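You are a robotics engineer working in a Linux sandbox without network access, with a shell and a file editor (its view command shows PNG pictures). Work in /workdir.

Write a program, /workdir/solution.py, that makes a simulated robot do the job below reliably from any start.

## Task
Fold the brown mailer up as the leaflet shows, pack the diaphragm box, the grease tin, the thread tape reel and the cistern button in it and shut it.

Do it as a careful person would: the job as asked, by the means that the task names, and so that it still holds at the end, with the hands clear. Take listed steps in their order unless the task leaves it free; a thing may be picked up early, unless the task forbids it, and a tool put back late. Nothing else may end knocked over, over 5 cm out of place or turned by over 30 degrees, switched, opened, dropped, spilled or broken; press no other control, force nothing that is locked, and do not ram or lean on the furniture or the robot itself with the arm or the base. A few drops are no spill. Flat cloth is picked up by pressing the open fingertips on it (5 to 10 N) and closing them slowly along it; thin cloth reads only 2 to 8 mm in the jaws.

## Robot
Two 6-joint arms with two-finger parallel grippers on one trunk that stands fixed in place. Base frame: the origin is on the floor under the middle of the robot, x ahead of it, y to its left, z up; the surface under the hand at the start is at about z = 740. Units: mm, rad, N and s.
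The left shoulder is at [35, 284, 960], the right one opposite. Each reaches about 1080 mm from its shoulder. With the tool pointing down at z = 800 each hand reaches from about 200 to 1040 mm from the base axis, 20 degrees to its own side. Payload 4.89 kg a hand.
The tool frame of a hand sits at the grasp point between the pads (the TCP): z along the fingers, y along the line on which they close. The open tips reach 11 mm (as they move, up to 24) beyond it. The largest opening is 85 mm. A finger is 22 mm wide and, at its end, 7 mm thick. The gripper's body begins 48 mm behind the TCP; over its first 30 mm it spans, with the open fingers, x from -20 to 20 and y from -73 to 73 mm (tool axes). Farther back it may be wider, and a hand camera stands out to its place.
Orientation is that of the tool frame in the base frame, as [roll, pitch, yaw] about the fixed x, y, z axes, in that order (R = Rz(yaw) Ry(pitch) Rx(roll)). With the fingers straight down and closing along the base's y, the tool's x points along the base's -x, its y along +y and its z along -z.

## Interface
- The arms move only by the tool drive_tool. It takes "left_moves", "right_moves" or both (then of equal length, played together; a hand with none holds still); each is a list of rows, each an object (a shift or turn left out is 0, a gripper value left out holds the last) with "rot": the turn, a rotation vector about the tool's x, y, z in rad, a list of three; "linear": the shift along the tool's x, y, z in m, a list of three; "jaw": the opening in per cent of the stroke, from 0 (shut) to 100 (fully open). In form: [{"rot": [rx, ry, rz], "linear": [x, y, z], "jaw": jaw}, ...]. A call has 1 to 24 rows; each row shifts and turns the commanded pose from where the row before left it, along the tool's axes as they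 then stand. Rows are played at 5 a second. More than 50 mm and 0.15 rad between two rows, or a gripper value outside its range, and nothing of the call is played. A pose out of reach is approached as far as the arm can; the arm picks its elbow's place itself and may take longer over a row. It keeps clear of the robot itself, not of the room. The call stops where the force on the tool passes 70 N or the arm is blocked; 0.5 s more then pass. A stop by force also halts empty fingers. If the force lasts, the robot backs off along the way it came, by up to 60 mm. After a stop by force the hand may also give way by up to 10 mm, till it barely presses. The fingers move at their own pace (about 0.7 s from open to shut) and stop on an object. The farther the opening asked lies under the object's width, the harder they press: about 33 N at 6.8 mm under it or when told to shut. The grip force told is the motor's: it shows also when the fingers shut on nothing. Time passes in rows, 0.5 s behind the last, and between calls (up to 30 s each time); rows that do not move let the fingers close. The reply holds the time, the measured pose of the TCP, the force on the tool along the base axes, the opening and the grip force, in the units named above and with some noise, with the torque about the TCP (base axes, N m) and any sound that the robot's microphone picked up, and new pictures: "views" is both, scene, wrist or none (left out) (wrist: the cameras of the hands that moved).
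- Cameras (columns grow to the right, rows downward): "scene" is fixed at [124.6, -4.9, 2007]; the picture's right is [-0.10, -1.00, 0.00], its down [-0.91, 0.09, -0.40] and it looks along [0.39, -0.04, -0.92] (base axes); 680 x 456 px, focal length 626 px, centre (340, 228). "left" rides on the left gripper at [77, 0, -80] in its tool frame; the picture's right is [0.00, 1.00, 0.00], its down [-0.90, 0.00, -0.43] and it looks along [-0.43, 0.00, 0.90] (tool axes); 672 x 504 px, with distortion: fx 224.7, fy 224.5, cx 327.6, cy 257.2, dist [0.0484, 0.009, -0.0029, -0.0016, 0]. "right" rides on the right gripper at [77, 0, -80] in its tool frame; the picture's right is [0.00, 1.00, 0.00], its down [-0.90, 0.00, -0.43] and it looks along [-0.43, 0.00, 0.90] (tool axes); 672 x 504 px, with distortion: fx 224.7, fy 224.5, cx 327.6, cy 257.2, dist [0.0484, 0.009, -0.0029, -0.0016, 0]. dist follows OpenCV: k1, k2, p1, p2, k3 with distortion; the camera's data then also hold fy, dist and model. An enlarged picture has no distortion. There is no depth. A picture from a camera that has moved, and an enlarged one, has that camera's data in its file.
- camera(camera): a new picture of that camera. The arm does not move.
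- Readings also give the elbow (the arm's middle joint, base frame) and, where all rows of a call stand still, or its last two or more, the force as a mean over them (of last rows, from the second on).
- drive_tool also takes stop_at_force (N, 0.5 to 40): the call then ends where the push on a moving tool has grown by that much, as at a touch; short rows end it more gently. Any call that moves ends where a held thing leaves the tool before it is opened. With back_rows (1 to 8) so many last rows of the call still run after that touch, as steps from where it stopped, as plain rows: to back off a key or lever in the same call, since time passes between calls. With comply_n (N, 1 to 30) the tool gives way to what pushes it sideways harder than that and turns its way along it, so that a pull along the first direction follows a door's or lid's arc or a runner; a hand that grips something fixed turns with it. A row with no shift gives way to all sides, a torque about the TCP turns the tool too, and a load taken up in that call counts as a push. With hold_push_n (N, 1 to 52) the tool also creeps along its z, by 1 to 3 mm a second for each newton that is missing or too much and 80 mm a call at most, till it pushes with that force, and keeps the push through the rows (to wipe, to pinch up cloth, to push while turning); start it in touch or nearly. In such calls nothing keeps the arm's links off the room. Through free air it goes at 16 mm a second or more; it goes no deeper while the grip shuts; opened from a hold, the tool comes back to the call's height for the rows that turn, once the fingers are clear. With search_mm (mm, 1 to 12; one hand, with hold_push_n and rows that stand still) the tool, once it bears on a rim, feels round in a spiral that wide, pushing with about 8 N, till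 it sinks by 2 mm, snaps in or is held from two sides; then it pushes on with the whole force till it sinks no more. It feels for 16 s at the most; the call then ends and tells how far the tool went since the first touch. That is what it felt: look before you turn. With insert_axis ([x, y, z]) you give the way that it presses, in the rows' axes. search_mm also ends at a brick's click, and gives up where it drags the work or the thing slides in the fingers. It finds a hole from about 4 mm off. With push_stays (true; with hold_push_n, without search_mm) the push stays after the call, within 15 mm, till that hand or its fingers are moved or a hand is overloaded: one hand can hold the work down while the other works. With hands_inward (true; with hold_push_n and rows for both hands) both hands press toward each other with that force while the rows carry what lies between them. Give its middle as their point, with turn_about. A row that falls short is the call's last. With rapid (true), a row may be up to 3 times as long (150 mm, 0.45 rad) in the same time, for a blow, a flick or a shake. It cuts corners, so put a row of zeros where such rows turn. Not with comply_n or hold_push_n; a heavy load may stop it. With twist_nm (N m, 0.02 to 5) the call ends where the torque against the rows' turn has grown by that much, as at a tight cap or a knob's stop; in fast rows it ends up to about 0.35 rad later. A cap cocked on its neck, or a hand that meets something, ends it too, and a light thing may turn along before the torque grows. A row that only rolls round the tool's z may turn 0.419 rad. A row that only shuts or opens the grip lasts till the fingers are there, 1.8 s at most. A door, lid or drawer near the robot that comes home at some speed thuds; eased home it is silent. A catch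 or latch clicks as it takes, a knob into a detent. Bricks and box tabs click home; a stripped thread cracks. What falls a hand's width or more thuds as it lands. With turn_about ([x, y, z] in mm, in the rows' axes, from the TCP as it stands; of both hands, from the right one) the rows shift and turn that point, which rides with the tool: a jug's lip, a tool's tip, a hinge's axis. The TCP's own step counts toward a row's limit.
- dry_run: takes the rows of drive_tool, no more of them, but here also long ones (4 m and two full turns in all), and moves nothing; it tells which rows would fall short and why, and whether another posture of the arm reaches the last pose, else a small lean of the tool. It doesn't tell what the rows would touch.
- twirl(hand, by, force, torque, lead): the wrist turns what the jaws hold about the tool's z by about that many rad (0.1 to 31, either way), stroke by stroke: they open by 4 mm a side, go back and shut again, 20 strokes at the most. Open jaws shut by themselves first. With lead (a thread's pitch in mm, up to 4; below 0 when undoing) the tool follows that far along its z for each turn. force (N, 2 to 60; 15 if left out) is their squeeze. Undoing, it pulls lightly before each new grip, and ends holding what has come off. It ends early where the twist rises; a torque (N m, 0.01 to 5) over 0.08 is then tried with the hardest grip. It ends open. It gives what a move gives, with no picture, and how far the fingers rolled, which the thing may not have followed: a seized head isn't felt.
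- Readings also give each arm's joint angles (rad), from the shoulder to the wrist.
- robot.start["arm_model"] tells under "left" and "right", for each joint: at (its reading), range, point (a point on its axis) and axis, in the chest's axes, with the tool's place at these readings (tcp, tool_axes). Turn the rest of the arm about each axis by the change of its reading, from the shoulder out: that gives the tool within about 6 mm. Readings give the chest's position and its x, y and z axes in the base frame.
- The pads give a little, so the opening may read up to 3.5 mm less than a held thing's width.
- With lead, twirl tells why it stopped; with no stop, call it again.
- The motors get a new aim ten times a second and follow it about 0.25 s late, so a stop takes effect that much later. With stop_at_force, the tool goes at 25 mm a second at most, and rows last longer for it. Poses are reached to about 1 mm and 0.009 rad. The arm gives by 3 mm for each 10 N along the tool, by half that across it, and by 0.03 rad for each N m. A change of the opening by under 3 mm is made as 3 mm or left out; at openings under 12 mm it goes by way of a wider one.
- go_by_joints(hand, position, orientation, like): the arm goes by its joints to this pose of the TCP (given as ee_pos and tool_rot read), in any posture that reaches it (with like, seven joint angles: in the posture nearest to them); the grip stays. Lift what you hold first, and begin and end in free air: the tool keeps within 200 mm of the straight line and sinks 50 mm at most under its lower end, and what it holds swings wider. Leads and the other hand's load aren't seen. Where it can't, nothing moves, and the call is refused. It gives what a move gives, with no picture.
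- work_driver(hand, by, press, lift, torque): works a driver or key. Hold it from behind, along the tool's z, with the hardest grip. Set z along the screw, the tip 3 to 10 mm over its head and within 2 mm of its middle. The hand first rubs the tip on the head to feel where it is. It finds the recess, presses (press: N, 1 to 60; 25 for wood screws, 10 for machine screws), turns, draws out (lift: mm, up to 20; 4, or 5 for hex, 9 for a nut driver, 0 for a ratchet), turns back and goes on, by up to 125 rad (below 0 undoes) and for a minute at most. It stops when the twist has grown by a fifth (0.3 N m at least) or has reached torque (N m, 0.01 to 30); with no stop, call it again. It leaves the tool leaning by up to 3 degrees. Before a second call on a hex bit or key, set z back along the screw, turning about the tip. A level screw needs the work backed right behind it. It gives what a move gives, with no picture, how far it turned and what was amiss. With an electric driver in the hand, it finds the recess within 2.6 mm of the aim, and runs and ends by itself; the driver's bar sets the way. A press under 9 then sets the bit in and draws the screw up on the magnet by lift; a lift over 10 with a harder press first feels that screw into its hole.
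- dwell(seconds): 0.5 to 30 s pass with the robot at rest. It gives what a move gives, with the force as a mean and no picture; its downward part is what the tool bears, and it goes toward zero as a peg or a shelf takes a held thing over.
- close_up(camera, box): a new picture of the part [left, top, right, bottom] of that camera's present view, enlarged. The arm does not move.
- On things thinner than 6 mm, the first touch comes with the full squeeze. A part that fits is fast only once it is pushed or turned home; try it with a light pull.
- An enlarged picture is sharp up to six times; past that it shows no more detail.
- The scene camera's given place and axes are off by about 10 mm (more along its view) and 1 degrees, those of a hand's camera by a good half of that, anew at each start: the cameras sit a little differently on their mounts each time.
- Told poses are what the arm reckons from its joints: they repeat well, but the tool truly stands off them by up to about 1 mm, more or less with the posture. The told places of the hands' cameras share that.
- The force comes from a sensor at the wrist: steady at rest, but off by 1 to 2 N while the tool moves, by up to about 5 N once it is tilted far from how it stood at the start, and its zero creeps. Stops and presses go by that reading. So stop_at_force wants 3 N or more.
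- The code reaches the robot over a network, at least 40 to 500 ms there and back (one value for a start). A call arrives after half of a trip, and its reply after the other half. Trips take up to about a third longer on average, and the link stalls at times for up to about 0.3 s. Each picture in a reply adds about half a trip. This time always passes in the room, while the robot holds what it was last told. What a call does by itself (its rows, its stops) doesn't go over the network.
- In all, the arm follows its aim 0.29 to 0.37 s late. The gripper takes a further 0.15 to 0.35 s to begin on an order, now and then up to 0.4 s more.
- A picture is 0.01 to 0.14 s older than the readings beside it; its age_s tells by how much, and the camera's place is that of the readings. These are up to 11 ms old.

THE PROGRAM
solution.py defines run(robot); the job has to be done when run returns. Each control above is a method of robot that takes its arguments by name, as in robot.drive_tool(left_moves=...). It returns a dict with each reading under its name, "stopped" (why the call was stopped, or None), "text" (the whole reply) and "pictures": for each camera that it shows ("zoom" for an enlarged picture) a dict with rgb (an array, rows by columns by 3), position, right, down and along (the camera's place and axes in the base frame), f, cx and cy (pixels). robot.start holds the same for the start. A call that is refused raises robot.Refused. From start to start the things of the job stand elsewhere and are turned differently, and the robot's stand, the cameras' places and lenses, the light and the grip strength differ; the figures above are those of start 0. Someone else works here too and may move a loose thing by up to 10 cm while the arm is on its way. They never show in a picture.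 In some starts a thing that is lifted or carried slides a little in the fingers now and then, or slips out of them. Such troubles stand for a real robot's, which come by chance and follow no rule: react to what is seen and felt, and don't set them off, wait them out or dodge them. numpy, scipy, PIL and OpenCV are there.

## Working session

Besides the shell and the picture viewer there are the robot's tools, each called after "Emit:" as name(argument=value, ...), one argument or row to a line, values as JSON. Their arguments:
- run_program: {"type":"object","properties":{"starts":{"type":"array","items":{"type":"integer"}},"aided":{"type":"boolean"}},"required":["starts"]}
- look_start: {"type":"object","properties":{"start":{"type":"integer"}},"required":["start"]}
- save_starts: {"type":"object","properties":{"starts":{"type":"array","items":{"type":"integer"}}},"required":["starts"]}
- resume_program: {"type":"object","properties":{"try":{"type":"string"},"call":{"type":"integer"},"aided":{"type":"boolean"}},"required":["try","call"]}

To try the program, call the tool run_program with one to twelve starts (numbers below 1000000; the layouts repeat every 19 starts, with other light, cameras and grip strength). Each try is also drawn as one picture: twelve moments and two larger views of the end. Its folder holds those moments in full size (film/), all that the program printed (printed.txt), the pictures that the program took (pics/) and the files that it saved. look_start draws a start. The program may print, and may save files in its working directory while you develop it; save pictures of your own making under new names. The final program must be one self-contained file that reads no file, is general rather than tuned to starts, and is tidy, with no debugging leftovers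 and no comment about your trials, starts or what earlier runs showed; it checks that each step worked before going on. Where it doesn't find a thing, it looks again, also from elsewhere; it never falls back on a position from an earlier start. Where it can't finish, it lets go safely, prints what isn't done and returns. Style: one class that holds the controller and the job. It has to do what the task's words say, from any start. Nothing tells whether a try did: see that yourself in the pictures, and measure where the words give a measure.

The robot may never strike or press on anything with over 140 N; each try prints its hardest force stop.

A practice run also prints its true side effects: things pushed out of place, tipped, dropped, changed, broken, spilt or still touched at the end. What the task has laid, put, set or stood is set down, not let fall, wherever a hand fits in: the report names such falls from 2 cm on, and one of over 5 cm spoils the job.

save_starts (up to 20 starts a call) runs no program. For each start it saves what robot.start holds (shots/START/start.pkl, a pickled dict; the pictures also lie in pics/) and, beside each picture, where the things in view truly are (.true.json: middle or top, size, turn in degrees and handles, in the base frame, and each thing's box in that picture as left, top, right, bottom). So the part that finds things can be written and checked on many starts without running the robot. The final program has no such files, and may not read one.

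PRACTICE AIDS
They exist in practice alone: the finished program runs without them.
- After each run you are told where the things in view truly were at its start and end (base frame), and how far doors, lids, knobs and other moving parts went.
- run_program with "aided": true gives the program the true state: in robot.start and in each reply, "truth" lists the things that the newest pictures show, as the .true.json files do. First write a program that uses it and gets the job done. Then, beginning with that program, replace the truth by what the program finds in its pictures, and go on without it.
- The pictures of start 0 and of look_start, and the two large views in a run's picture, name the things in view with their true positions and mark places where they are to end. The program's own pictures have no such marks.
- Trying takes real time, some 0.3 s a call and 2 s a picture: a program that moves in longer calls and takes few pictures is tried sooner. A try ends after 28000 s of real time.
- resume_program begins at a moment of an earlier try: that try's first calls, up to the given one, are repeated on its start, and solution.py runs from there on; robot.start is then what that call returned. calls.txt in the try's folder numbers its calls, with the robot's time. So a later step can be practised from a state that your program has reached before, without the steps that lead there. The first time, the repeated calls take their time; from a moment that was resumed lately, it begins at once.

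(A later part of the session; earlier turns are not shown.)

Emit:
run_program(
  starts=[0,1,8,11,13,18],
  aided=true,
)

```text
start 0: the program ran to its end; ended at 221 s after 101 calls; force stops 1, the hardest at 71 N; side effects: none; picture: runs/038_start0/film.png
truly, at the start (base frame, mm): brown mailer middle [535.0, 37.0, 741.0], turned -104.0 degrees; diaphragm box middle [437.0, 273.0, 749.0], turned 145.0 degrees; brown mailer inside top [539.0, 36.0, 743.0], turned -104.0 degrees; grease tin middle [745.0, 180.0, 749.0], turned -62.0 degrees; thread tape reel middle [576.0, -262.0, 748.0], turned -103.0 degrees; cistern button middle [686.0, -256.0, 749.0], turned -88.0 degrees; brown mailer right back ear middle [584.0, -93.0, 741.0], turned to 0.0 degrees (shut 90.0, open 0.0); brown mailer right inner wall middle [493.0, -130.0, 741.0], turned to 0.0 degrees (shut 90.0, open 0.0); brown mailer right lid wing middle [667.0, -99.0, 741.0], turned to 0.0 degrees (shut 90.0, open 0.0); brown mailer right wall top middle [500.0, -104.0, 741.0], turned to 0.0 degrees (shut 90.0, open 0.0); brown mailer left wall top middle [570.0, 177.0, 741.0], turned to 0.0 degrees (shut 90.0, open 0.0); brown mailer left front ear middle [485.0, 167.0, 741.0], turned to -0.0 degrees (shut 90.0, open 0.0); brown mailer left inner wall middle [576.0, 203.0, 741.0], turned to 0.0 degrees (shut 90.0, open 0.0); brown mailer left outer wall middle [563.0, 151.0, 741.0], turned to 0.0 degrees (shut 90.0, open 0.0); brown mailer right outer wall middle [506.0, -77.0, 741.0], turned to 0.0 degrees (shut 90.0, open 0.0); brown mailer left back ear middle [639.0, 129.0, 741.0], turned to 0.0 degrees (shut 90.0, open 0.0)
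truly, at the end (base frame, mm): brown mailer middle [425.0, 51.0, 741.0], turned -90.0 degrees; diaphragm box middle [449.0, 339.0, 749.0], turned -180.0 degrees; brown mailer inside top [429.0, 51.0, 743.0], turned -90.0 degrees; grease tin middle [661.0, 340.0, 749.0], turned -47.0 degrees; thread tape reel middle [576.0, -262.0, 748.0], turned -103.0 degrees; cistern button middle [686.0, -256.0, 749.0], turned -88.0 degrees; brown mailer left lid wing middle [479.0, 150.0, 846.0], turned to 0.0 degrees (shut 90.0, open 0.0); brown mailer right lid wing middle [475.0, -48.0, 846.0], turned to 14.3 degrees (shut 90.0, open 0.0); brown mailer left inner wall middle [425.0, 223.0, 742.0], turned to 0.6 degrees (shut 90.0, open 0.0); brown mailer left wall top middle [425.0, 196.0, 742.0], turned to -0.5 degrees (shut 90.0, open 0.0); brown mailer left back ear middle [493.0, 163.0, 764.0], turned to -27.5 degrees (shut 90.0, open 0.0); brown mailer left outer wall middle [425.0, 169.0, 742.0], turned to 0.4 degrees (shut 90.0, open 0.0); brown mailer right inner wall middle [425.0, -121.0, 742.0], turned to 0.0 degrees (shut 90.0, open 0.0); brown mailer right wall top middle [425.0, -94.0, 742.0], turned to 0.0 degrees (shut 90.0, open 0.0); brown mailer tuck flap middle [477.0, 51.0, 920.0], turned to -0.0 degrees (shut 90.0, open 0.0); brown mailer left front ear middle [346.0, 166.0, 741.0], turned to 0.0 degrees (shut 90.0, open 0.0)
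truly, parts that move: brown mailer right back ear turns from 90 (shut) to 0 (open) degrees: 0 at the start, -59.6 to 0.1 on the way, -27.5 at the end; brown mailer right inner wall turns from 90 (shut) to 0 (open) degrees: 0 at the start, 0 to 0 on the way, 0 at the end; brown mailer right lid wing turns from 90 (shut) to 0 (open) degrees: 0 at the start, -0.2 to 14.3 on the way, 14.3 at the end; brown mailer right wall top turns from 90 (shut) to 0 (open) degrees: 0 at the start, 0 to 0 on the way, 0 at the end; brown mailer left wall top turns from 90 (shut) to 0 (open) degrees: 0 at the start, -0.6 to 0 on the way, -0.5 at the end; brown mailer left front ear turns from 90 (shut) to 0 (open) degrees: -0 at the start, -0 to -0 on the way, 0 at the end; brown mailer left inner wall turns from 90 (shut) to 0 (open) degrees: 0 at the start, 0 to 0.6 on the way, 0.6 at the end; brown mailer left outer wall turns from 90 (shut) to 0 (open) degrees: 0 at the start, -0.1 to 0.4 on the way, 0.4 at the end
Folding the front wall: out of reach
Folding the front wall: stopped in row 3 (left hand): the force on the tool passed its limit at 71 N (the readings are from after the stop); the commanded pose is now the measured one
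Folding the front wall: out of reach
Stopped: Folding the front wall did not work. Not done: raise the front and back wall; turn the ears in; roll the side walls over; pack the diaphragm box; pack the grease tin; pack the thread tape reel; pack the cistern button; fold the wings and the flap; shut the lid

start 1: the program ran to its end; ended at 237 s after 124 calls; force stops 0; side effects: none; picture: runs/038_start1/film.png
truly, at the start (base frame, mm): brown mailer middle [685.0, -229.0, 741.0], turned -106.0 degrees; diaphragm box middle [701.0, 196.0, 749.0], turned 27.0 degrees; brown mailer inside top [689.0, -230.0, 743.0], turned -106.0 degrees; grease tin middle [916.0, -53.0, 749.0], turned -158.0 degrees; thread tape reel middle [690.0, -480.0, 748.0], turned -83.0 degrees; cistern button middle [772.0, -492.0, 749.0], turned 54.0 degrees; brown mailer right inner wall middle [638.0, -394.0, 741.0], turned to 0.0 degrees (shut 90.0, open 0.0); brown mailer right wall top middle [646.0, -368.0, 741.0], turned to 0.0 degrees (shut 90.0, open 0.0); brown mailer right outer wall middle [653.0, -342.0, 741.0], turned to -0.0 degrees (shut 90.0, open 0.0); brown mailer right back ear middle [730.0, -360.0, 741.0], turned to 0.0 degrees (shut 90.0, open 0.0); brown mailer right front ear middle [578.0, -317.0, 741.0], turned to -0.0 degrees (shut 90.0, open 0.0); brown mailer left front ear middle [640.0, -97.0, 741.0], turned to -0.0 degrees (shut 90.0, open 0.0); brown mailer right lid wing middle [813.0, -368.0, 741.0], turned to 0.0 degrees (shut 90.0, open 0.0); brown mailer left inner wall middle [731.0, -63.0, 741.0], turned to 0.0 degrees (shut 90.0, open 0.0); brown mailer left wall top middle [724.0, -89.0, 741.0], turned to 0.0 degrees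 (shut 90.0, open 0.0); brown mailer back wall middle [763.0, -251.0, 741.0], turned to -0.0 degrees (shut 90.0, open 0.0)
truly, at the end (base frame, mm): brown mailer middle [624.0, 47.0, 742.0], turned -88.0 degrees; diaphragm box middle [699.0, 341.0, 749.0], turned 0.0 degrees; brown mailer inside top [628.0, 47.0, 743.0], turned -88.0 degrees; grease tin middle [862.0, -470.0, 749.0], turned -173.0 degrees; thread tape reel middle [671.0, -500.0, 748.0], turned -83.0 degrees; cistern button middle [772.0, -492.0, 749.0], turned 54.0 degrees; brown mailer right back ear middle [707.0, -66.0, 742.0], turned to 0.0 degrees (shut 90.0, open 0.0); brown mailer left back ear middle [701.0, 163.0, 742.0], turned to 0.1 degrees (shut 90.0, open 0.0); brown mailer right inner wall middle [629.0, -125.0, 742.0], turned to 0.0 degrees (shut 90.0, open 0.0); brown mailer right wall top middle [628.0, -98.0, 742.0], turned to 0.0 degrees (shut 90.0, open 0.0); brown mailer left lid wing middle [783.0, 150.0, 742.0], turned to -0.1 degrees (shut 90.0, open 0.0); brown mailer right lid wing middle [788.0, -48.0, 742.0], turned to -0.0 degrees (shut 90.0, open 0.0); brown mailer left inner wall middle [620.0, 218.0, 742.0], turned to 0.1 degrees (shut 90.0, open 0.0); brown mailer right outer wall middle [628.0, -71.0, 742.0], turned to 0.0 degrees (shut 90.0, open 0.0); brown mailer left wall top middle [620.0, 191.0, 742.0], turned to 0.1 degrees (shut 90.0, open 0.0); brown mailer left outer wall middle [621.0, 164.0, 742.0], turned to 0.0 degrees (shut 90.0, open 0.0)
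truly, parts that move: brown mailer right inner wall turns from 90 (shut) to 0 (open) degrees: 0 at the start, 0 to 0 on the way, 0 at the end; brown mailer right wall top turns from 90 (shut) to 0 (open) degrees: 0 at the start, 0 to 0 on the way, 0 at the end; brown mailer right outer wall turns from 90 (shut) to 0 (open) degrees: -0 at the start, -0 to -0 on the way, 0 at the end; brown mailer right back ear turns from 90 (shut) to 0 (open) degrees: 0 at the start, 0 to 0.2 on the way, 0 at the end; brown mailer right front ear turns from 90 (shut) to 0 (open) degrees: -0 at the start, -0 to 0.1 on the way, 0.1 at the end; brown mailer left front ear turns from 90 (shut) to 0 (open) degrees: -0 at the start, -0 to 0.1 on the way, 0.1 at the end; brown mailer right lid wing turns from 90 (shut) to 0 (open) degrees: 0 at the start, 0 to 0.3 on the way, -0 at the end; brown mailer left inner wall turns from 90 (shut) to 0 (open) degrees: 0 at the start, 0 to 0.1 on the way, 0.1 at the end
Stopped: the blank could not be brought to the table's edge. Not done: bring the blank to the table's edge; raise the front and back wall; turn the ears in; roll the side walls over; pack the diaphragm box; pack the grease tin; pack the thread tape reel; pack the cistern button; fold the wings and the flap; shut the lid

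start 8: the program ran to its end; ended at 199 s after 97 calls; force stops 0; side effects: none; picture: runs/038_start8/film.png
truly, at the start (base frame, mm): brown mailer middle [778.0, -122.0, 741.0], turned 77.0 degrees; diaphragm box middle [996.0, 332.0, 749.0], turned -126.0 degrees; brown mailer inside top [774.0, -121.0, 743.0], turned 77.0 degrees; grease tin middle [792.0, 180.0, 749.0], turned 65.0 degrees; thread tape reel middle [644.0, -346.0, 748.0], turned 117.0 degrees; cistern button middle [813.0, -383.0, 749.0], turned 97.0 degrees; brown mailer left lid wing middle [599.0, -182.0, 741.0], turned to 0.0 degrees (shut 90.0, open 0.0); brown mailer right lid wing middle [643.0, 11.0, 741.0], turned to 0.0 degrees (shut 90.0, open 0.0); brown mailer left back ear middle [675.0, -216.0, 741.0], turned to 0.0 degrees (shut 90.0, open 0.0); brown mailer left inner wall middle [740.0, -289.0, 741.0], turned to 0.0 degrees (shut 90.0, open 0.0); brown mailer tuck flap middle [549.0, -69.0, 741.0], turned to -0.0 degrees (shut 90.0, open 0.0); brown mailer left wall top middle [746.0, -263.0, 741.0], turned to 0.0 degrees (shut 90.0, open 0.0); brown mailer left outer wall middle [752.0, -236.0, 741.0], turned to -0.0 degrees (shut 90.0, open 0.0); brown mailer right back ear middle [726.0, 7.0, 741.0], turned to 0.0 degrees (shut 90.0, open 0.0); brown mailer lid middle [623.0, -86.0, 741.0], turned to -0.0 degrees (shut 90.0, open 0.0); brown mailer back wall middle [699.0, -104.0, 741.0], turned to -0.0 degrees (shut 90.0, open 0.0)
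truly, at the end (base frame, mm): brown mailer middle [624.0, 47.0, 742.0], turned -88.0 degrees; diaphragm box middle [996.0, 332.0, 749.0], turned -126.0 degrees; brown mailer inside top [628.0, 47.0, 743.0], turned -88.0 degrees; grease tin middle [791.0, 340.0, 749.0], turned 80.0 degrees; thread tape reel middle [644.0, -346.0, 748.0], turned 117.0 degrees; cistern button middle [813.0, -383.0, 749.0], turned 97.0 degrees; brown mailer right back ear middle [707.0, -65.0, 742.0], turned to 0.0 degrees (shut 90.0, open 0.0); brown mailer left back ear middle [700.0, 164.0, 742.0], turned to 0.1 degrees (shut 90.0, open 0.0); brown mailer right inner wall middle [630.0, -124.0, 742.0], turned to 0.0 degrees (shut 90.0, open 0.0); brown mailer left lid wing middle [782.0, 152.0, 742.0], turned to -0.1 degrees (shut 90.0, open 0.0); brown mailer right wall top middle [629.0, -97.0, 742.0], turned to 0.1 degrees (shut 90.0, open 0.0); brown mailer right lid wing middle [789.0, -47.0, 742.0], turned to -0.0 degrees (shut 90.0, open 0.0); brown mailer left inner wall middle [619.0, 219.0, 742.0], turned to -0.2 degrees (shut 90.0, open 0.0); brown mailer left wall top middle [620.0, 192.0, 742.0], turned to -0.2 degrees (shut 90.0, open 0.0); brown mailer right outer wall middle [628.0, -70.0, 742.0], turned to 0.0 degrees (shut 90.0, open 0.0); brown mailer left outer wall middle [621.0, 165.0, 742.0], turned to 0.2 degrees (shut 90.0, open 0.0)
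truly, parts that move: brown mailer left lid wing turns from 90 (shut) to 0 (open) degrees: 0 at the start, -0.1 to 0.1 on the way, -0.1 at the end; brown mailer right lid wing turns from 90 (shut) to 0 (open) degrees: 0 at the start, -0.1 to 0.3 on the way, -0 at the end; brown mailer left back ear turns from 90 (shut) to 0 (open) degrees: 0 at the start, 0 to 0.2 on the way, 0.1 at the end; brown mailer left inner wall turns from 90 (shut) to 0 (open) degrees: 0 at the start, -0.4 to 0.1 on the way, -0.2 at the end; brown mailer tuck flap turns from 90 (shut) to 0 (open) degrees: -0 at the start, -0 to 0.1 on the way, -0 at the end; brown mailer left wall top turns from 90 (shut) to 0 (open) degrees: 0 at the start, -1.8 to 0.8 on the way, -0.2 at the end; brown mailer left outer wall turns from 90 (shut) to 0 (open) degrees: -0 at the start, -2.2 to 0.2 on the way, 0.2 at the end; brown mailer right back ear turns from 90 (shut) to 0 (open) degrees: 0 at the start, 0 to 0.3 on the way, 0 at the end
Stopped: the blank could not be brought to the table's edge. Not done: bring the blank to the table's edge; raise the front and back wall; turn the ears in; roll the side walls over; pack the diaphragm box; pack the grease tin; pack the thread tape reel; pack the cistern button; fold the wings and the flap; shut the lid

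start 11: the program ran to its end; ended at 288 s after 126 calls; force stops 1, the hardest at 70 N; side effects: none; picture: runs/038_start11/film.png
truly, at the start (base frame, mm): brown mailer middle [612.0, 57.0, 741.0], turned -90.0 degrees; diaphragm box middle [563.0, 340.0, 749.0], turned -45.0 degrees; brown mailer inside top [616.0, 57.0, 743.0], turned -90.0 degrees; grease tin middle [613.0, 461.0, 749.0], turned 11.0 degrees; thread tape reel middle [578.0, -212.0, 748.0], turned -37.0 degrees; cistern button middle [480.0, -148.0, 749.0], turned 33.0 degrees; brown mailer right front ear middle [532.0, -57.0, 741.0], turned to -0.0 degrees (shut 90.0, open 0.0); brown mailer right wall top middle [611.0, -88.0, 741.0], turned to 0.0 degrees (shut 90.0, open 0.0); brown mailer right inner wall middle [611.0, -114.0, 741.0], turned to 0.0 degrees (shut 90.0, open 0.0); brown mailer right outer wall middle [611.0, -60.0, 741.0], turned to -0.0 degrees (shut 90.0, open 0.0); brown mailer right back ear middle [691.0, -57.0, 741.0], turned to 0.0 degrees (shut 90.0, open 0.0); brown mailer front wall middle [532.0, 58.0, 741.0], turned to 0.0 degrees (shut 90.0, open 0.0); brown mailer back wall middle [692.0, 57.0, 741.0], turned to -0.0 degrees (shut 90.0, open 0.0); brown mailer right lid wing middle [773.0, -42.0, 741.0], turned to 0.0 degrees (shut 90.0, open 0.0); brown mailer left inner wall middle [612.0, 229.0, 741.0], turned to 0.0 degrees (shut 90.0, open 0.0); brown mailer lid middle [771.0, 57.0, 741.0], turned to -0.0 degrees (shut 90.0, open 0.0)
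truly, at the end (base frame, mm): brown mailer middle [526.0, 99.0, 741.0], turned -51.0 degrees; diaphragm box middle [563.0, 340.0, 749.0], turned -45.0 degrees; brown mailer inside top [529.0, 101.0, 743.0], turned -51.0 degrees; grease tin middle [613.0, 461.0, 749.0], turned 11.0 degrees; thread tape reel middle [581.0, -240.0, 748.0], turned -53.0 degrees; cistern button middle [493.0, -280.0, 749.0], turned 18.0 degrees; brown mailer left lid wing middle [518.0, 221.0, 845.0], turned to 0.0 degrees (shut 90.0, open 0.0); brown mailer tuck flap middle [590.0, 151.0, 918.0], turned to 0.0 degrees (shut 90.0, open 0.0); brown mailer right front ear middle [528.0, -26.0, 766.0], turned to -70.2 degrees (shut 90.0, open 0.0); brown mailer left back ear middle [509.0, 230.0, 762.0], turned to -25.5 degrees (shut 90.0, open 0.0); brown mailer lid middle [581.0, 144.0, 843.0], turned to 0.1 degrees (shut 90.0, open 0.0); brown mailer left inner wall middle [417.0, 231.0, 742.0], turned to 0.2 degrees (shut 90.0, open 0.0); brown mailer left wall top middle [434.0, 210.0, 742.0], turned to -0.5 degrees (shut 90.0, open 0.0); brown mailer left outer wall middle [451.0, 189.0, 742.0], turned to 0.8 degrees (shut 90.0, open 0.0); brown mailer right lid wing middle [641.0, 65.0, 846.0], turned to 13.9 degrees (shut 90.0, open 0.0); brown mailer front wall middle [484.0, 64.0, 765.0], turned to 95.3 degrees (shut 90.0, open 0.0)
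truly, parts that move: brown mailer right front ear turns from 90 (shut) to 0 (open) degrees: -0 at the start, -86 to -0 on the way, -70.2 at the end; brown mailer right wall top turns from 90 (shut) to 0 (open) degrees: 0 at the start, 0 to 0 on the way, -0 at the end; brown mailer right inner wall turns from 90 (shut) to 0 (open) degrees: 0 at the start, 0 to 0 on the way, -0 at the end; brown mailer right outer wall turns from 90 (shut) to 0 (open) degrees: -0 at the start, -0 to 0.8 on the way, 0.6 at the end; brown mailer right back ear turns from 90 (shut) to 0 (open) degrees: 0 at the start, -56.3 to 90.2 on the way, 76.7 at the end; brown mailer front wall turns from 90 (shut) to 0 (open) degrees: 0 at the start, -2.8 to 160.2 on the way, 95.3 at the end; brown mailer back wall turns from 90 (shut) to 0 (open) degrees: -0 at the start, -0.2 to 155.8 on the way, 81.7 at the end; brown mailer right lid wing turns from 90 (shut) to 0 (open) degrees: 0 at the start, 0 to 14.1 on the way, 13.9 at the end
Folding the front wall: stopped in row 16 (left hand): the force on the tool passed its limit at 70 N (the readings are from after the stop); the commanded pose is now the measured one
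Stopped: Turning the right ears in did not work. Not done: turn the ears in; roll the side walls over; pack the diaphragm box; pack the grease tin; pack the thread tape reel; pack the cistern button; fold the wings and the flap; shut the lid

start 13: the program ran to its end; ended at 291 s after 153 calls; force stops 0; side effects: none; picture: runs/038_start13/film.png
truly, at the start (base frame, mm): brown mailer middle [744.0, 148.0, 741.0], turned 90.0 degrees; diaphragm box middle [572.0, 350.0, 749.0], turned 135.0 degrees; brown mailer inside top [740.0, 148.0, 743.0], turned 90.0 degrees; grease tin middle [652.0, 369.0, 749.0], turned -75.0 degrees; thread tape reel middle [592.0, -140.0, 748.0], turned -53.0 degrees; cistern button middle [607.0, -253.0, 749.0], turned 26.0 degrees; brown mailer left back ear middle [665.0, 34.0, 741.0], turned to 0.0 degrees (shut 90.0, open 0.0); brown mailer left lid wing middle [583.0, 49.0, 741.0], turned to 0.0 degrees (shut 90.0, open 0.0); brown mailer left inner wall middle [744.0, -24.0, 741.0], turned to 0.0 degrees (shut 90.0, open 0.0); brown mailer left wall top middle [744.0, 3.0, 741.0], turned to 0.0 degrees (shut 90.0, open 0.0); brown mailer right inner wall middle [745.0, 320.0, 741.0], turned to 0.0 degrees (shut 90.0, open 0.0); brown mailer left outer wall middle [744.0, 31.0, 741.0], turned to -0.0 degrees (shut 90.0, open 0.0); brown mailer right back ear middle [665.0, 263.0, 741.0], turned to 0.0 degrees (shut 90.0, open 0.0); brown mailer right wall top middle [745.0, 293.0, 741.0], turned to 0.0 degrees (shut 90.0, open 0.0); brown mailer right lid wing middle [583.0, 247.0, 741.0], turned to 0.0 degrees (shut 90.0, open 0.0); brown mailer right outer wall middle [745.0, 266.0, 741.0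], turned to -0.0 degrees (shut 90.0, open 0.0)
truly, at the end (base frame, mm): brown mailer middle [518.0, 17.0, 742.0], turned -82.0 degrees; diaphragm box middle [550.0, 350.0, 749.0], turned -180.0 degrees; brown mailer inside top [522.0, 18.0, 743.0], turned -82.0 degrees; grease tin middle [650.0, 421.0, 749.0], turned -77.0 degrees; thread tape reel middle [730.0, -261.0, 748.0], turned -83.0 degrees; cistern button middle [591.0, -281.0, 749.0], turned -4.0 degrees; brown mailer right back ear middle [612.0, -86.0, 742.0], turned to 0.0 degrees (shut 90.0, open 0.0); brown mailer right inner wall middle [541.0, -153.0, 742.0], turned to 0.0 degrees (shut 90.0, open 0.0); brown mailer right wall top middle [538.0, -126.0, 742.0], turned to 0.1 degrees (shut 90.0, open 0.0); brown mailer right lid wing middle [691.0, -59.0, 742.0], turned to 0.0 degrees (shut 90.0, open 0.0); brown mailer right outer wall middle [534.0, -99.0, 742.0], turned to 0.1 degrees (shut 90.0, open 0.0); brown mailer left lid wing middle [665.0, 137.0, 742.0], turned to -0.0 degrees (shut 90.0, open 0.0); brown mailer left back ear middle [581.0, 141.0, 742.0], turned to 0.1 degrees (shut 90.0, open 0.0); brown mailer left inner wall middle [495.0, 187.0, 742.0], turned to -0.3 degrees (shut 90.0, open 0.0); brown mailer left wall top middle [499.0, 161.0, 742.0], turned to -0.1 degrees (shut 90.0, open 0.0); brown mailer left outer wall middle [502.0, 134.0, 742.0], turned to 0.2 degrees (shut 90.0, open 0.0)
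truly, parts that move: brown mailer left back ear turns from 90 (shut) to 0 (open) degrees: 0 at the start, 0 to 0.2 on the way, 0.1 at the end; brown mailer left lid wing turns from 90 (shut) to 0 (open) degrees: 0 at the start, -0.2 to 0.3 on the way, -0 at the end; brown mailer left inner wall turns from 90 (shut) to 0 (open) degrees: 0 at the start, -2.1 to 0 on the way, -0.3 at the end; brown mailer left wall top turns from 90 (shut) to 0 (open) degrees: 0 at the start, -2.2 to 0 on the way, -0.1 at the end; brown mailer right inner wall turns from 90 (shut) to 0 (open) degrees: 0 at the start, 0 to 0 on the way, 0 at the end; brown mailer left outer wall turns from 90 (shut) to 0 (open) degrees: -0 at the start, -1.4 to 0.4 on the way, 0.2 at the end; brown mailer right back ear turns from 90 (shut) to 0 (open) degrees: 0 at the start, 0 to 0.2 on the way, 0 at the end; brown mailer right wall top turns from 90 (shut) to 0 (open) degrees: 0 at the start, 0 to 0.1 on the way, 0.1 at the end
Stopped: the blank could not be brought to the table's edge. Not done: bring the blank to the table's edge; raise the front and back wall; turn the ears in; roll the side walls over; pack the diaphragm box; pack the grease tin; pack the thread tape reel; pack the cistern button; fold the wings and the flap; shut the lid

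start 18: the program ran to its end; ended at 175 s after 96 calls; force stops 0; side effects: none; picture: runs/038_start18/film.png
truly, at the start (base frame, mm): brown mailer middle [656.0, 37.0, 741.0], turned -76.0 degrees; diaphragm box middle [865.0, 408.0, 749.0], turned -35.0 degrees; brown mailer inside top [660.0, 38.0, 743.0], turned -76.0 degrees; grease tin middle [636.0, 511.0, 749.0], turned -24.0 degrees; thread tape reel middle [636.0, -249.0, 748.0], turned 114.0 degrees; cistern button middle [795.0, -183.0, 749.0], turned -34.0 degrees; brown mailer right inner wall middle [696.0, -130.0, 741.0], turned to 0.0 degrees (shut 90.0, open 0.0); brown mailer right wall top middle [690.0, -104.0, 741.0], turned to 0.0 degrees (shut 90.0, open 0.0); brown mailer right outer wall middle [684.0, -77.0, 741.0], turned to -0.0 degrees (shut 90.0, open 0.0); brown mailer right front ear middle [606.0, -93.0, 741.0], turned to -0.0 degrees (shut 90.0, open 0.0); brown mailer right back ear middle [760.0, -56.0, 741.0], turned to 0.0 degrees (shut 90.0, open 0.0); brown mailer left inner wall middle [615.0, 204.0, 741.0], turned to 0.0 degrees (shut 90.0, open 0.0); brown mailer front wall middle [578.0, 18.0, 741.0], turned to 0.0 degrees (shut 90.0, open 0.0); brown mailer left wall top middle [621.0, 177.0, 741.0], turned to 0.0 degrees (shut 90.0, open 0.0); brown mailer right lid wing middle [836.0, -21.0, 741.0], turned to 0.0 degrees (shut 90.0, open 0.0); brown mailer back wall middle [734.0, 56.0, 741.0], turned to -0.0 degrees (shut 90.0, open 0.0)
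truly, at the end (base frame, mm): brown mailer middle [575.0, 42.0, 742.0], turned -88.0 degrees; diaphragm box middle [865.0, 408.0, 749.0], turned -35.0 degrees; brown mailer inside top [579.0, 42.0, 743.0], turned -88.0 degrees; grease tin middle [636.0, 511.0, 749.0], turned -24.0 degrees; thread tape reel middle [636.0, -249.0, 748.0], turned 114.0 degrees; cistern button middle [790.0, -239.0, 749.0], turned -49.0 degrees; brown mailer right back ear middle [659.0, -69.0, 742.0], turned to 0.0 degrees (shut 90.0, open 0.0); brown mailer left back ear middle [649.0, 160.0, 742.0], turned to 0.0 degrees (shut 90.0, open 0.0); brown mailer right inner wall middle [582.0, -129.0, 742.0], turned to -0.0 degrees (shut 90.0, open 0.0); brown mailer left lid wing middle [731.0, 148.0, 742.0], turned to 0.0 degrees (shut 90.0, open 0.0); brown mailer right wall top middle [581.0, -102.0, 742.0], turned to 0.0 degrees (shut 90.0, open 0.0); brown mailer right lid wing middle [740.0, -50.0, 742.0], turned to -0.0 degrees (shut 90.0, open 0.0); brown mailer left inner wall middle [567.0, 214.0, 742.0], turned to 0.0 degrees (shut 90.0, open 0.0); brown mailer right outer wall middle [580.0, -75.0, 742.0], turned to 0.0 degrees (shut 90.0, open 0.0); brown mailer left wall top middle [568.0, 187.0, 742.0], turned to 0.0 degrees (shut 90.0, open 0.0); brown mailer left outer wall middle [570.0, 160.0, 742.0], turned to 0.0 degrees (shut 90.0, open 0.0)
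truly, parts that move: brown mailer right inner wall turns from 90 (shut) to 0 (open) degrees: 0 at the start, 0 to 0 on the way, -0 at the end; brown mailer right wall top turns from 90 (shut) to 0 (open) degrees: 0 at the start, 0 to 0 on the way, 0 at the end; brown mailer right outer wall turns from 90 (shut) to 0 (open) degrees: -0 at the start, -0 to -0 on the way, 0 at the end; brown mailer right front ear turns from 90 (shut) to 0 (open) degrees: -0 at the start, -0 to -0 on the way, -0 at the end; brown mailer right back ear turns from 90 (shut) to 0 (open) degrees: 0 at the start, 0 to 0 on the way, 0 at the end; brown mailer left inner wall turns from 90 (shut) to 0 (open) degrees: 0 at the start, 0 to 0 on the way, 0 at the end; brown mailer front wall turns from 90 (shut) to 0 (open) degrees: 0 at the start, 0 to 0 on the way, 0 at the end; brown mailer left wall top turns from 90 (shut) to 0 (open) degrees: 0 at the start, 0 to 0 on the way, 0 at the end
Stopped: the blank could not be brought to the table's edge. Not done: bring the blank to the table's edge; raise the front and back wall; turn the ears in; roll the side walls over; pack the diaphragm box; pack the grease tin; pack the thread tape reel; pack the cistern button; fold the wings and the flap; shut the lid
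```

```bash
cd /workdir; for s in 18 0 11; do echo "== $s"; cut -c1-210 runs/038_start$s/log.txt | awk 'NR<=40' | grep -v "spot.*err \[.\?[01]\. .\?[01]\. .\?[01]\.\]" | head -$([ $s = 18 ] && echo 14 || echo 34); done; echo == 13; grep -v spot runs/038_start13/log.txt | tail -12 | cut -c1-150
```

```text
== 18
17 survey edge 521.0 L4 q=0.98 (-37,136.2,13.7) err -0.5,1.2,-0.3
17 park cistern button
41     down cist [-1.1 -0.6  0.9]
46   observe L7 q=0.99 (-38,136.0,13.8) err -0.6,1.0,-0.2
46 push_blank
61   observe L9 q=1.00 (-37,52.6,3.7) err -1.1,1.6,-0.3
61 push_blank
75   observe L11 q=1.00 (-39,52.9,3.3) err -1.0,0.9,0.3
75 push_blank
91   observe L13 q=1.00 (-40,53.4,3.0) err -0.9,1.4,0.0
91 push_blank
105   observe L15 q=1.00 (-41,53.7,2.9) err -1.1,1.7,-0.1
105 push_blank
118   observe L17 q=1.00 (-41,54.5,2.8) err -0.4,1.5,-0.2
== 0
17 survey edge 370.5 L4 q=0.98 (-36,165.0,-14.0) err 0.6,0.5,0.0
17 park diaphragm box
44     down diap [0.8 0.3 0.9]
46 park grease tin
69     down grea [-0.4 -0.7  1.4]
74   observe L9 q=0.98 (-36,164.8,-13.9) err 0.5,0.3,0.1
74 push_blank
90   observe L11 q=1.00 (-44,55.7,-2.5) err 0.6,0.2,0.5
90 push_blank
104   observe L13 q=0.99 (-44,58.6,-0.6) err -0.1,1.1,0.4
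104 fold_back_wall 0
166   observe L14 q=0.91 (-45,58.4,-0.1) err 0.6,0.9,-0.1 back=94 LBE=-28/-28 RBE=-29/-28 RWn=0/14
166 fold_front_wall 0
174    TEXT right hand out of reach, approached as far as the arm can: row 4 (row 4: the arm would meet the robot's body; short by 5.0 mm and 0.017 rad)
174 ERROR in fold_front_wall out of reach
174 WITHDRAW
187   observe L15 q=0.90 (-48,56.4,-0.0) err 0.9,0.9,-0.0 back=93 LBE=-28/-28 RBE=-29/-28 RWn=0/14
187 fold_front_wall 1
192    TEXT stopped in row 3 (left hand): the force on the tool passed its limit at 71 N (the readings are from after the stop); the commanded pose is now the measured one
192 ERROR in fold_front_wall stopped in row 3 (left hand): the force on the tool passed its limit at 71 N (the readings are from after the stop); the commanded pose is now the mea
192 WITHDRAW
203   observe L16 q=0.91 (-48,56.6,-0.0) err 0.6,1.1,-0.0 back=92 LBE=-28/-28 RBE=-28/-28 RWn=0/14
203 fold_front_wall 2
209    TEXT right hand out of reach, approached as far as the arm can: row 4 (row 4: the arm would meet the robot's body; short by 5.0 mm and 0.017 rad)
209 ERROR in fold_front_wall out of reach
209 WITHDRAW
221   observe L17 q=0.91 (-51,55.5,0.1) err 0.0,1.0,0.1 back=92 LBE=-28/-28 RBE=-28/-28 RWn=0/14
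221 WITHDRAW
== 11
17 survey edge 419.0 L4 q=0.98 (-57,192.6,-0.3) err -0.2,-0.4,-0.3
17 park thread tape reel
26     spot thre L5 0.92 [212 157   0] err [ 1. -2.  0.] 
42     down thre [-0.4  0.6  0.9]
44     spot thre L6 0.92 [240 160   0] err [-0. -2.  0.] 
44 park cistern button
47     spot cist L7 0.84 [148  58   0] err [ 1. -3.  0.] 
64     down cist [ 0.2 -0.7  1.2]
67     spot cist L8 0.79 [280  70   0] err [-0. -4.  0.] 
72   observe L9 q=0.98 (-57,192.6,-0.3) err -0.2,-0.4,-0.3
72 push_blank
88   observe L11 q=0.98 (-57,56.6,-0.5) err 0.5,-0.4,-0.5
88 fold_back_wall 0
146   observe L12 q=0.92 (-58,55.5,-0.2) err 0.4,-0.5,-0.2 back=94 LBE=-27/-26 RBE=-25/-26 RWn=0/14
146 fold_front_wall 0
157    TEXT stopped in row 16 (left hand): the force on the tool passed its limit at 70 N (the readings are from after the stop); the commanded pose is now the measured one
157 ERROR in fold_front_wall stopped in row 16 (left hand): the force on the tool passed its limit at 70 N (the readings are from after the stop); the commanded pose is now the me
157 WITHDRAW
168   observe L13 q=0.93 (-58,88.5,8.8) err -0.3,-0.5,-0.2 front=76 back=92 lid=-2/1 LFE=-3 LBE=-27/-26 RFE=-3/-1 RBE=-25/-26 RWn=0/14
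168     OVERRIDE lid
168 fold_front_wall 1
204   observe L14 q=0.93 (-58,90.5,9.8) err -0.4,-0.5,-0.2 front=96 back=90 LFE=-45 LBE=-27/-26 RFE=-43/-44 RBE=-25/-26 RWn=0/14
204 fold_ears 1
231   observe L15 q=0.89 (-93,103.8,42.8) err -0.3,-1.2,-0.2 front=96 back=85/85 LFE=-45 LBE=-27/-26 RFE=-3/-70 RBE=-29 RWn=0/14
231     OVERRIDE RFE
231 fold_ears 1
260   observe L16 q=0.91 (-99,105.7,39.6) err -0.9,-0.3,-0.4 front=96 back=81 LFE=-45 LBE=-27/-26 RFE=90/-70 RBE=72/75 RWn=0/14
260     OVERRIDE RFE
260 fold_ears 1
288   observe L17 q=0.90 (-99,106.1,39.4) err -0.2,-0.9,0.4 front=96 back=81 LFE=-45 LBE=-26/-26 RFE=90/-70 RBE=80/77 RWn=0/14
288     OVERRIDE RFE
288 WITHDRAW
== 13
210     down cist [ 0.2 -0.5  0.9]
216   observe L25 q=0.98 (48,142.1,60.3) err -0.3,0.1,0.3
216 push_blank
234   observe L27 q=0.98 (6,79.3,26.0) err -0.3,0.3,0.0
234 park cistern button
255     down cist [ 0.2 -1.   1.7]
260   observe L30 q=0.98 (5,79.1,26.0) err -0.5,0.1,-0.0
260 push_blank
276   observe L32 q=0.98 (-10,53.9,10.3) err -0.1,-0.1,0.3
276 push_blank
291   observe L34 q=0.99 (-17,49.3,7.8) err 0.1,0.3,-0.2
291 WITHDRAW
```

```bash
cd /workdir; for s in 1 8 13; do echo "== $s"; grep -v "spot\|down\|park" runs/038_start$s/log.txt | grep -A1 push | grep observe | head -5 | cut -d' ' -f7 | tr '\n' ' '; grep survey runs/038_start$s/log.txt; done; grep -h spot runs/038_*/log.txt | grep -v NOT | sed 's/.*spot \(....\) L[0-9]* \([0-9.]*\) .*err/\1 \2/' | sort | awk '{printf "%s %s %s%s%s%s; ", $1,$2,$3,$4,$5,$6}' | tr -d '[]' ; echo; grep -h "NOT SEEN" runs/038_*/log.txt; grep -h "^\[" runs/026_start18/printed.txt runs/031_start18/printed.txt | sed 's/\(\[[a-z ]*\]\).*|/\1/' | tr '\n' ' '; grep -n "" runs/038_start0/calls.txt | sed -n '70,78p' | cut -c1-100
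```

```text
== 1
(73,99.6,4.6) (-27,41.4,9.2) (-43,49.5,4.7) (-45,53.0,2.8) (-47,53.9,2.1) 18 survey edge 570.0 L4 q=0.96 (229,114.7,-15.8) err 0.1,-0.3,0.2
== 8
(32,89.1,117.3) (17,112.6,86.7) (-3,79.8,29.4) (-29,40.5,9.7) (-43,49.2,5.2) 17 survey edge 570.0 L4 q=0.97 (122,207.7,167.0) err 0.3,-0.3,0.0
== 13
(-7,290.2,153.4) (13,138.3,106.4) (48,141.9,60.3) (6,79.3,26.0) (-10,53.9,10.3) 18 survey edge 469.0 L4 q=0.98 (-148,275.0,-180.1) err -0.2,0.0,-0.1
cist 0.79 1.-2.0.; cist 0.79 1.-3.0.; cist 0.79 -0.-4.0.; cist 0.80 -0.-3.0.; cist 0.82 -1.-3.0.; cist 0.84 1.-3.0.; cist 0.90 -1.0.0.; cist 0.91 -1.0.0.; diap 0.85 -0.-1.0.; diap 0.87 0.-0.0.; diap 0.87 -0.0.0.; diap 0.87 -0.-1.0.; diap 0.87 -1.-0.0.; diap 0.87 0.0.0.; grea 0.92 0.-1.0.; grea 0.93 0.-2.0.; grea 0.93 -0.-2.0.; grea 0.94 1.-1.0.; grea 0.94 1.-2.0.; grea 0.94 -0.-1.0.; grea 0.94 -1.-0.0.; grea 0.94 -1.-1.0.; thre 0.92 1.-2.0.; thre 0.92 1.-2.0.; thre 0.92 -0.-1.0.; thre 0.92 -0.-2.0.; thre 0.92 -0.-2.0.; thre 0.93 -0.-2.0.; thre 0.94 1.-1.0.; thre 0.94 1.-2.0.; 
[pressed] 2,-4,34 2,2,27 [release] 0,-0,0 1,-1,-0 [pressed] -1,1,31 3,-10,20 [release] -0,-0,0 0,-1,1 [ears] 0,-0,-0 0,-1,0 [ears] 1,-0,1 1,-0,-0 [upright] 6,-5,32 2,-1,2 [level] 5,-4,31 3,-2,4 [down] 5,-5,32 -1,1,2 [pinched] 6,-3,31 -6,-1,5 [x] 0,-1,1 -0,1,5 [pinched] 6,-4,30 -8,1,3 [in slot] 5,-4,30 0,-0,0 [home] 5,-2,28 1,-6,31 [pinched] -5,-1,10 -4,-3,27 [in slot] -0,0,1 -3,-3,28 [home] 9,-3,21 -4,-2,27 [slid] 1,-0,1 0,0,-0 70:70 156.9 s drive_tool
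71:71 158.2 s drive_tool
72:72 161.3 s drive_tool
73:73 162.9 s drive_tool
74:74 164.8 s drive_tool
75:75 166.3 s drive_tool
76:76 169.7 s drive_tool
77:77 171.0 s drive_tool
78:78 173.6 s drive_tool
```

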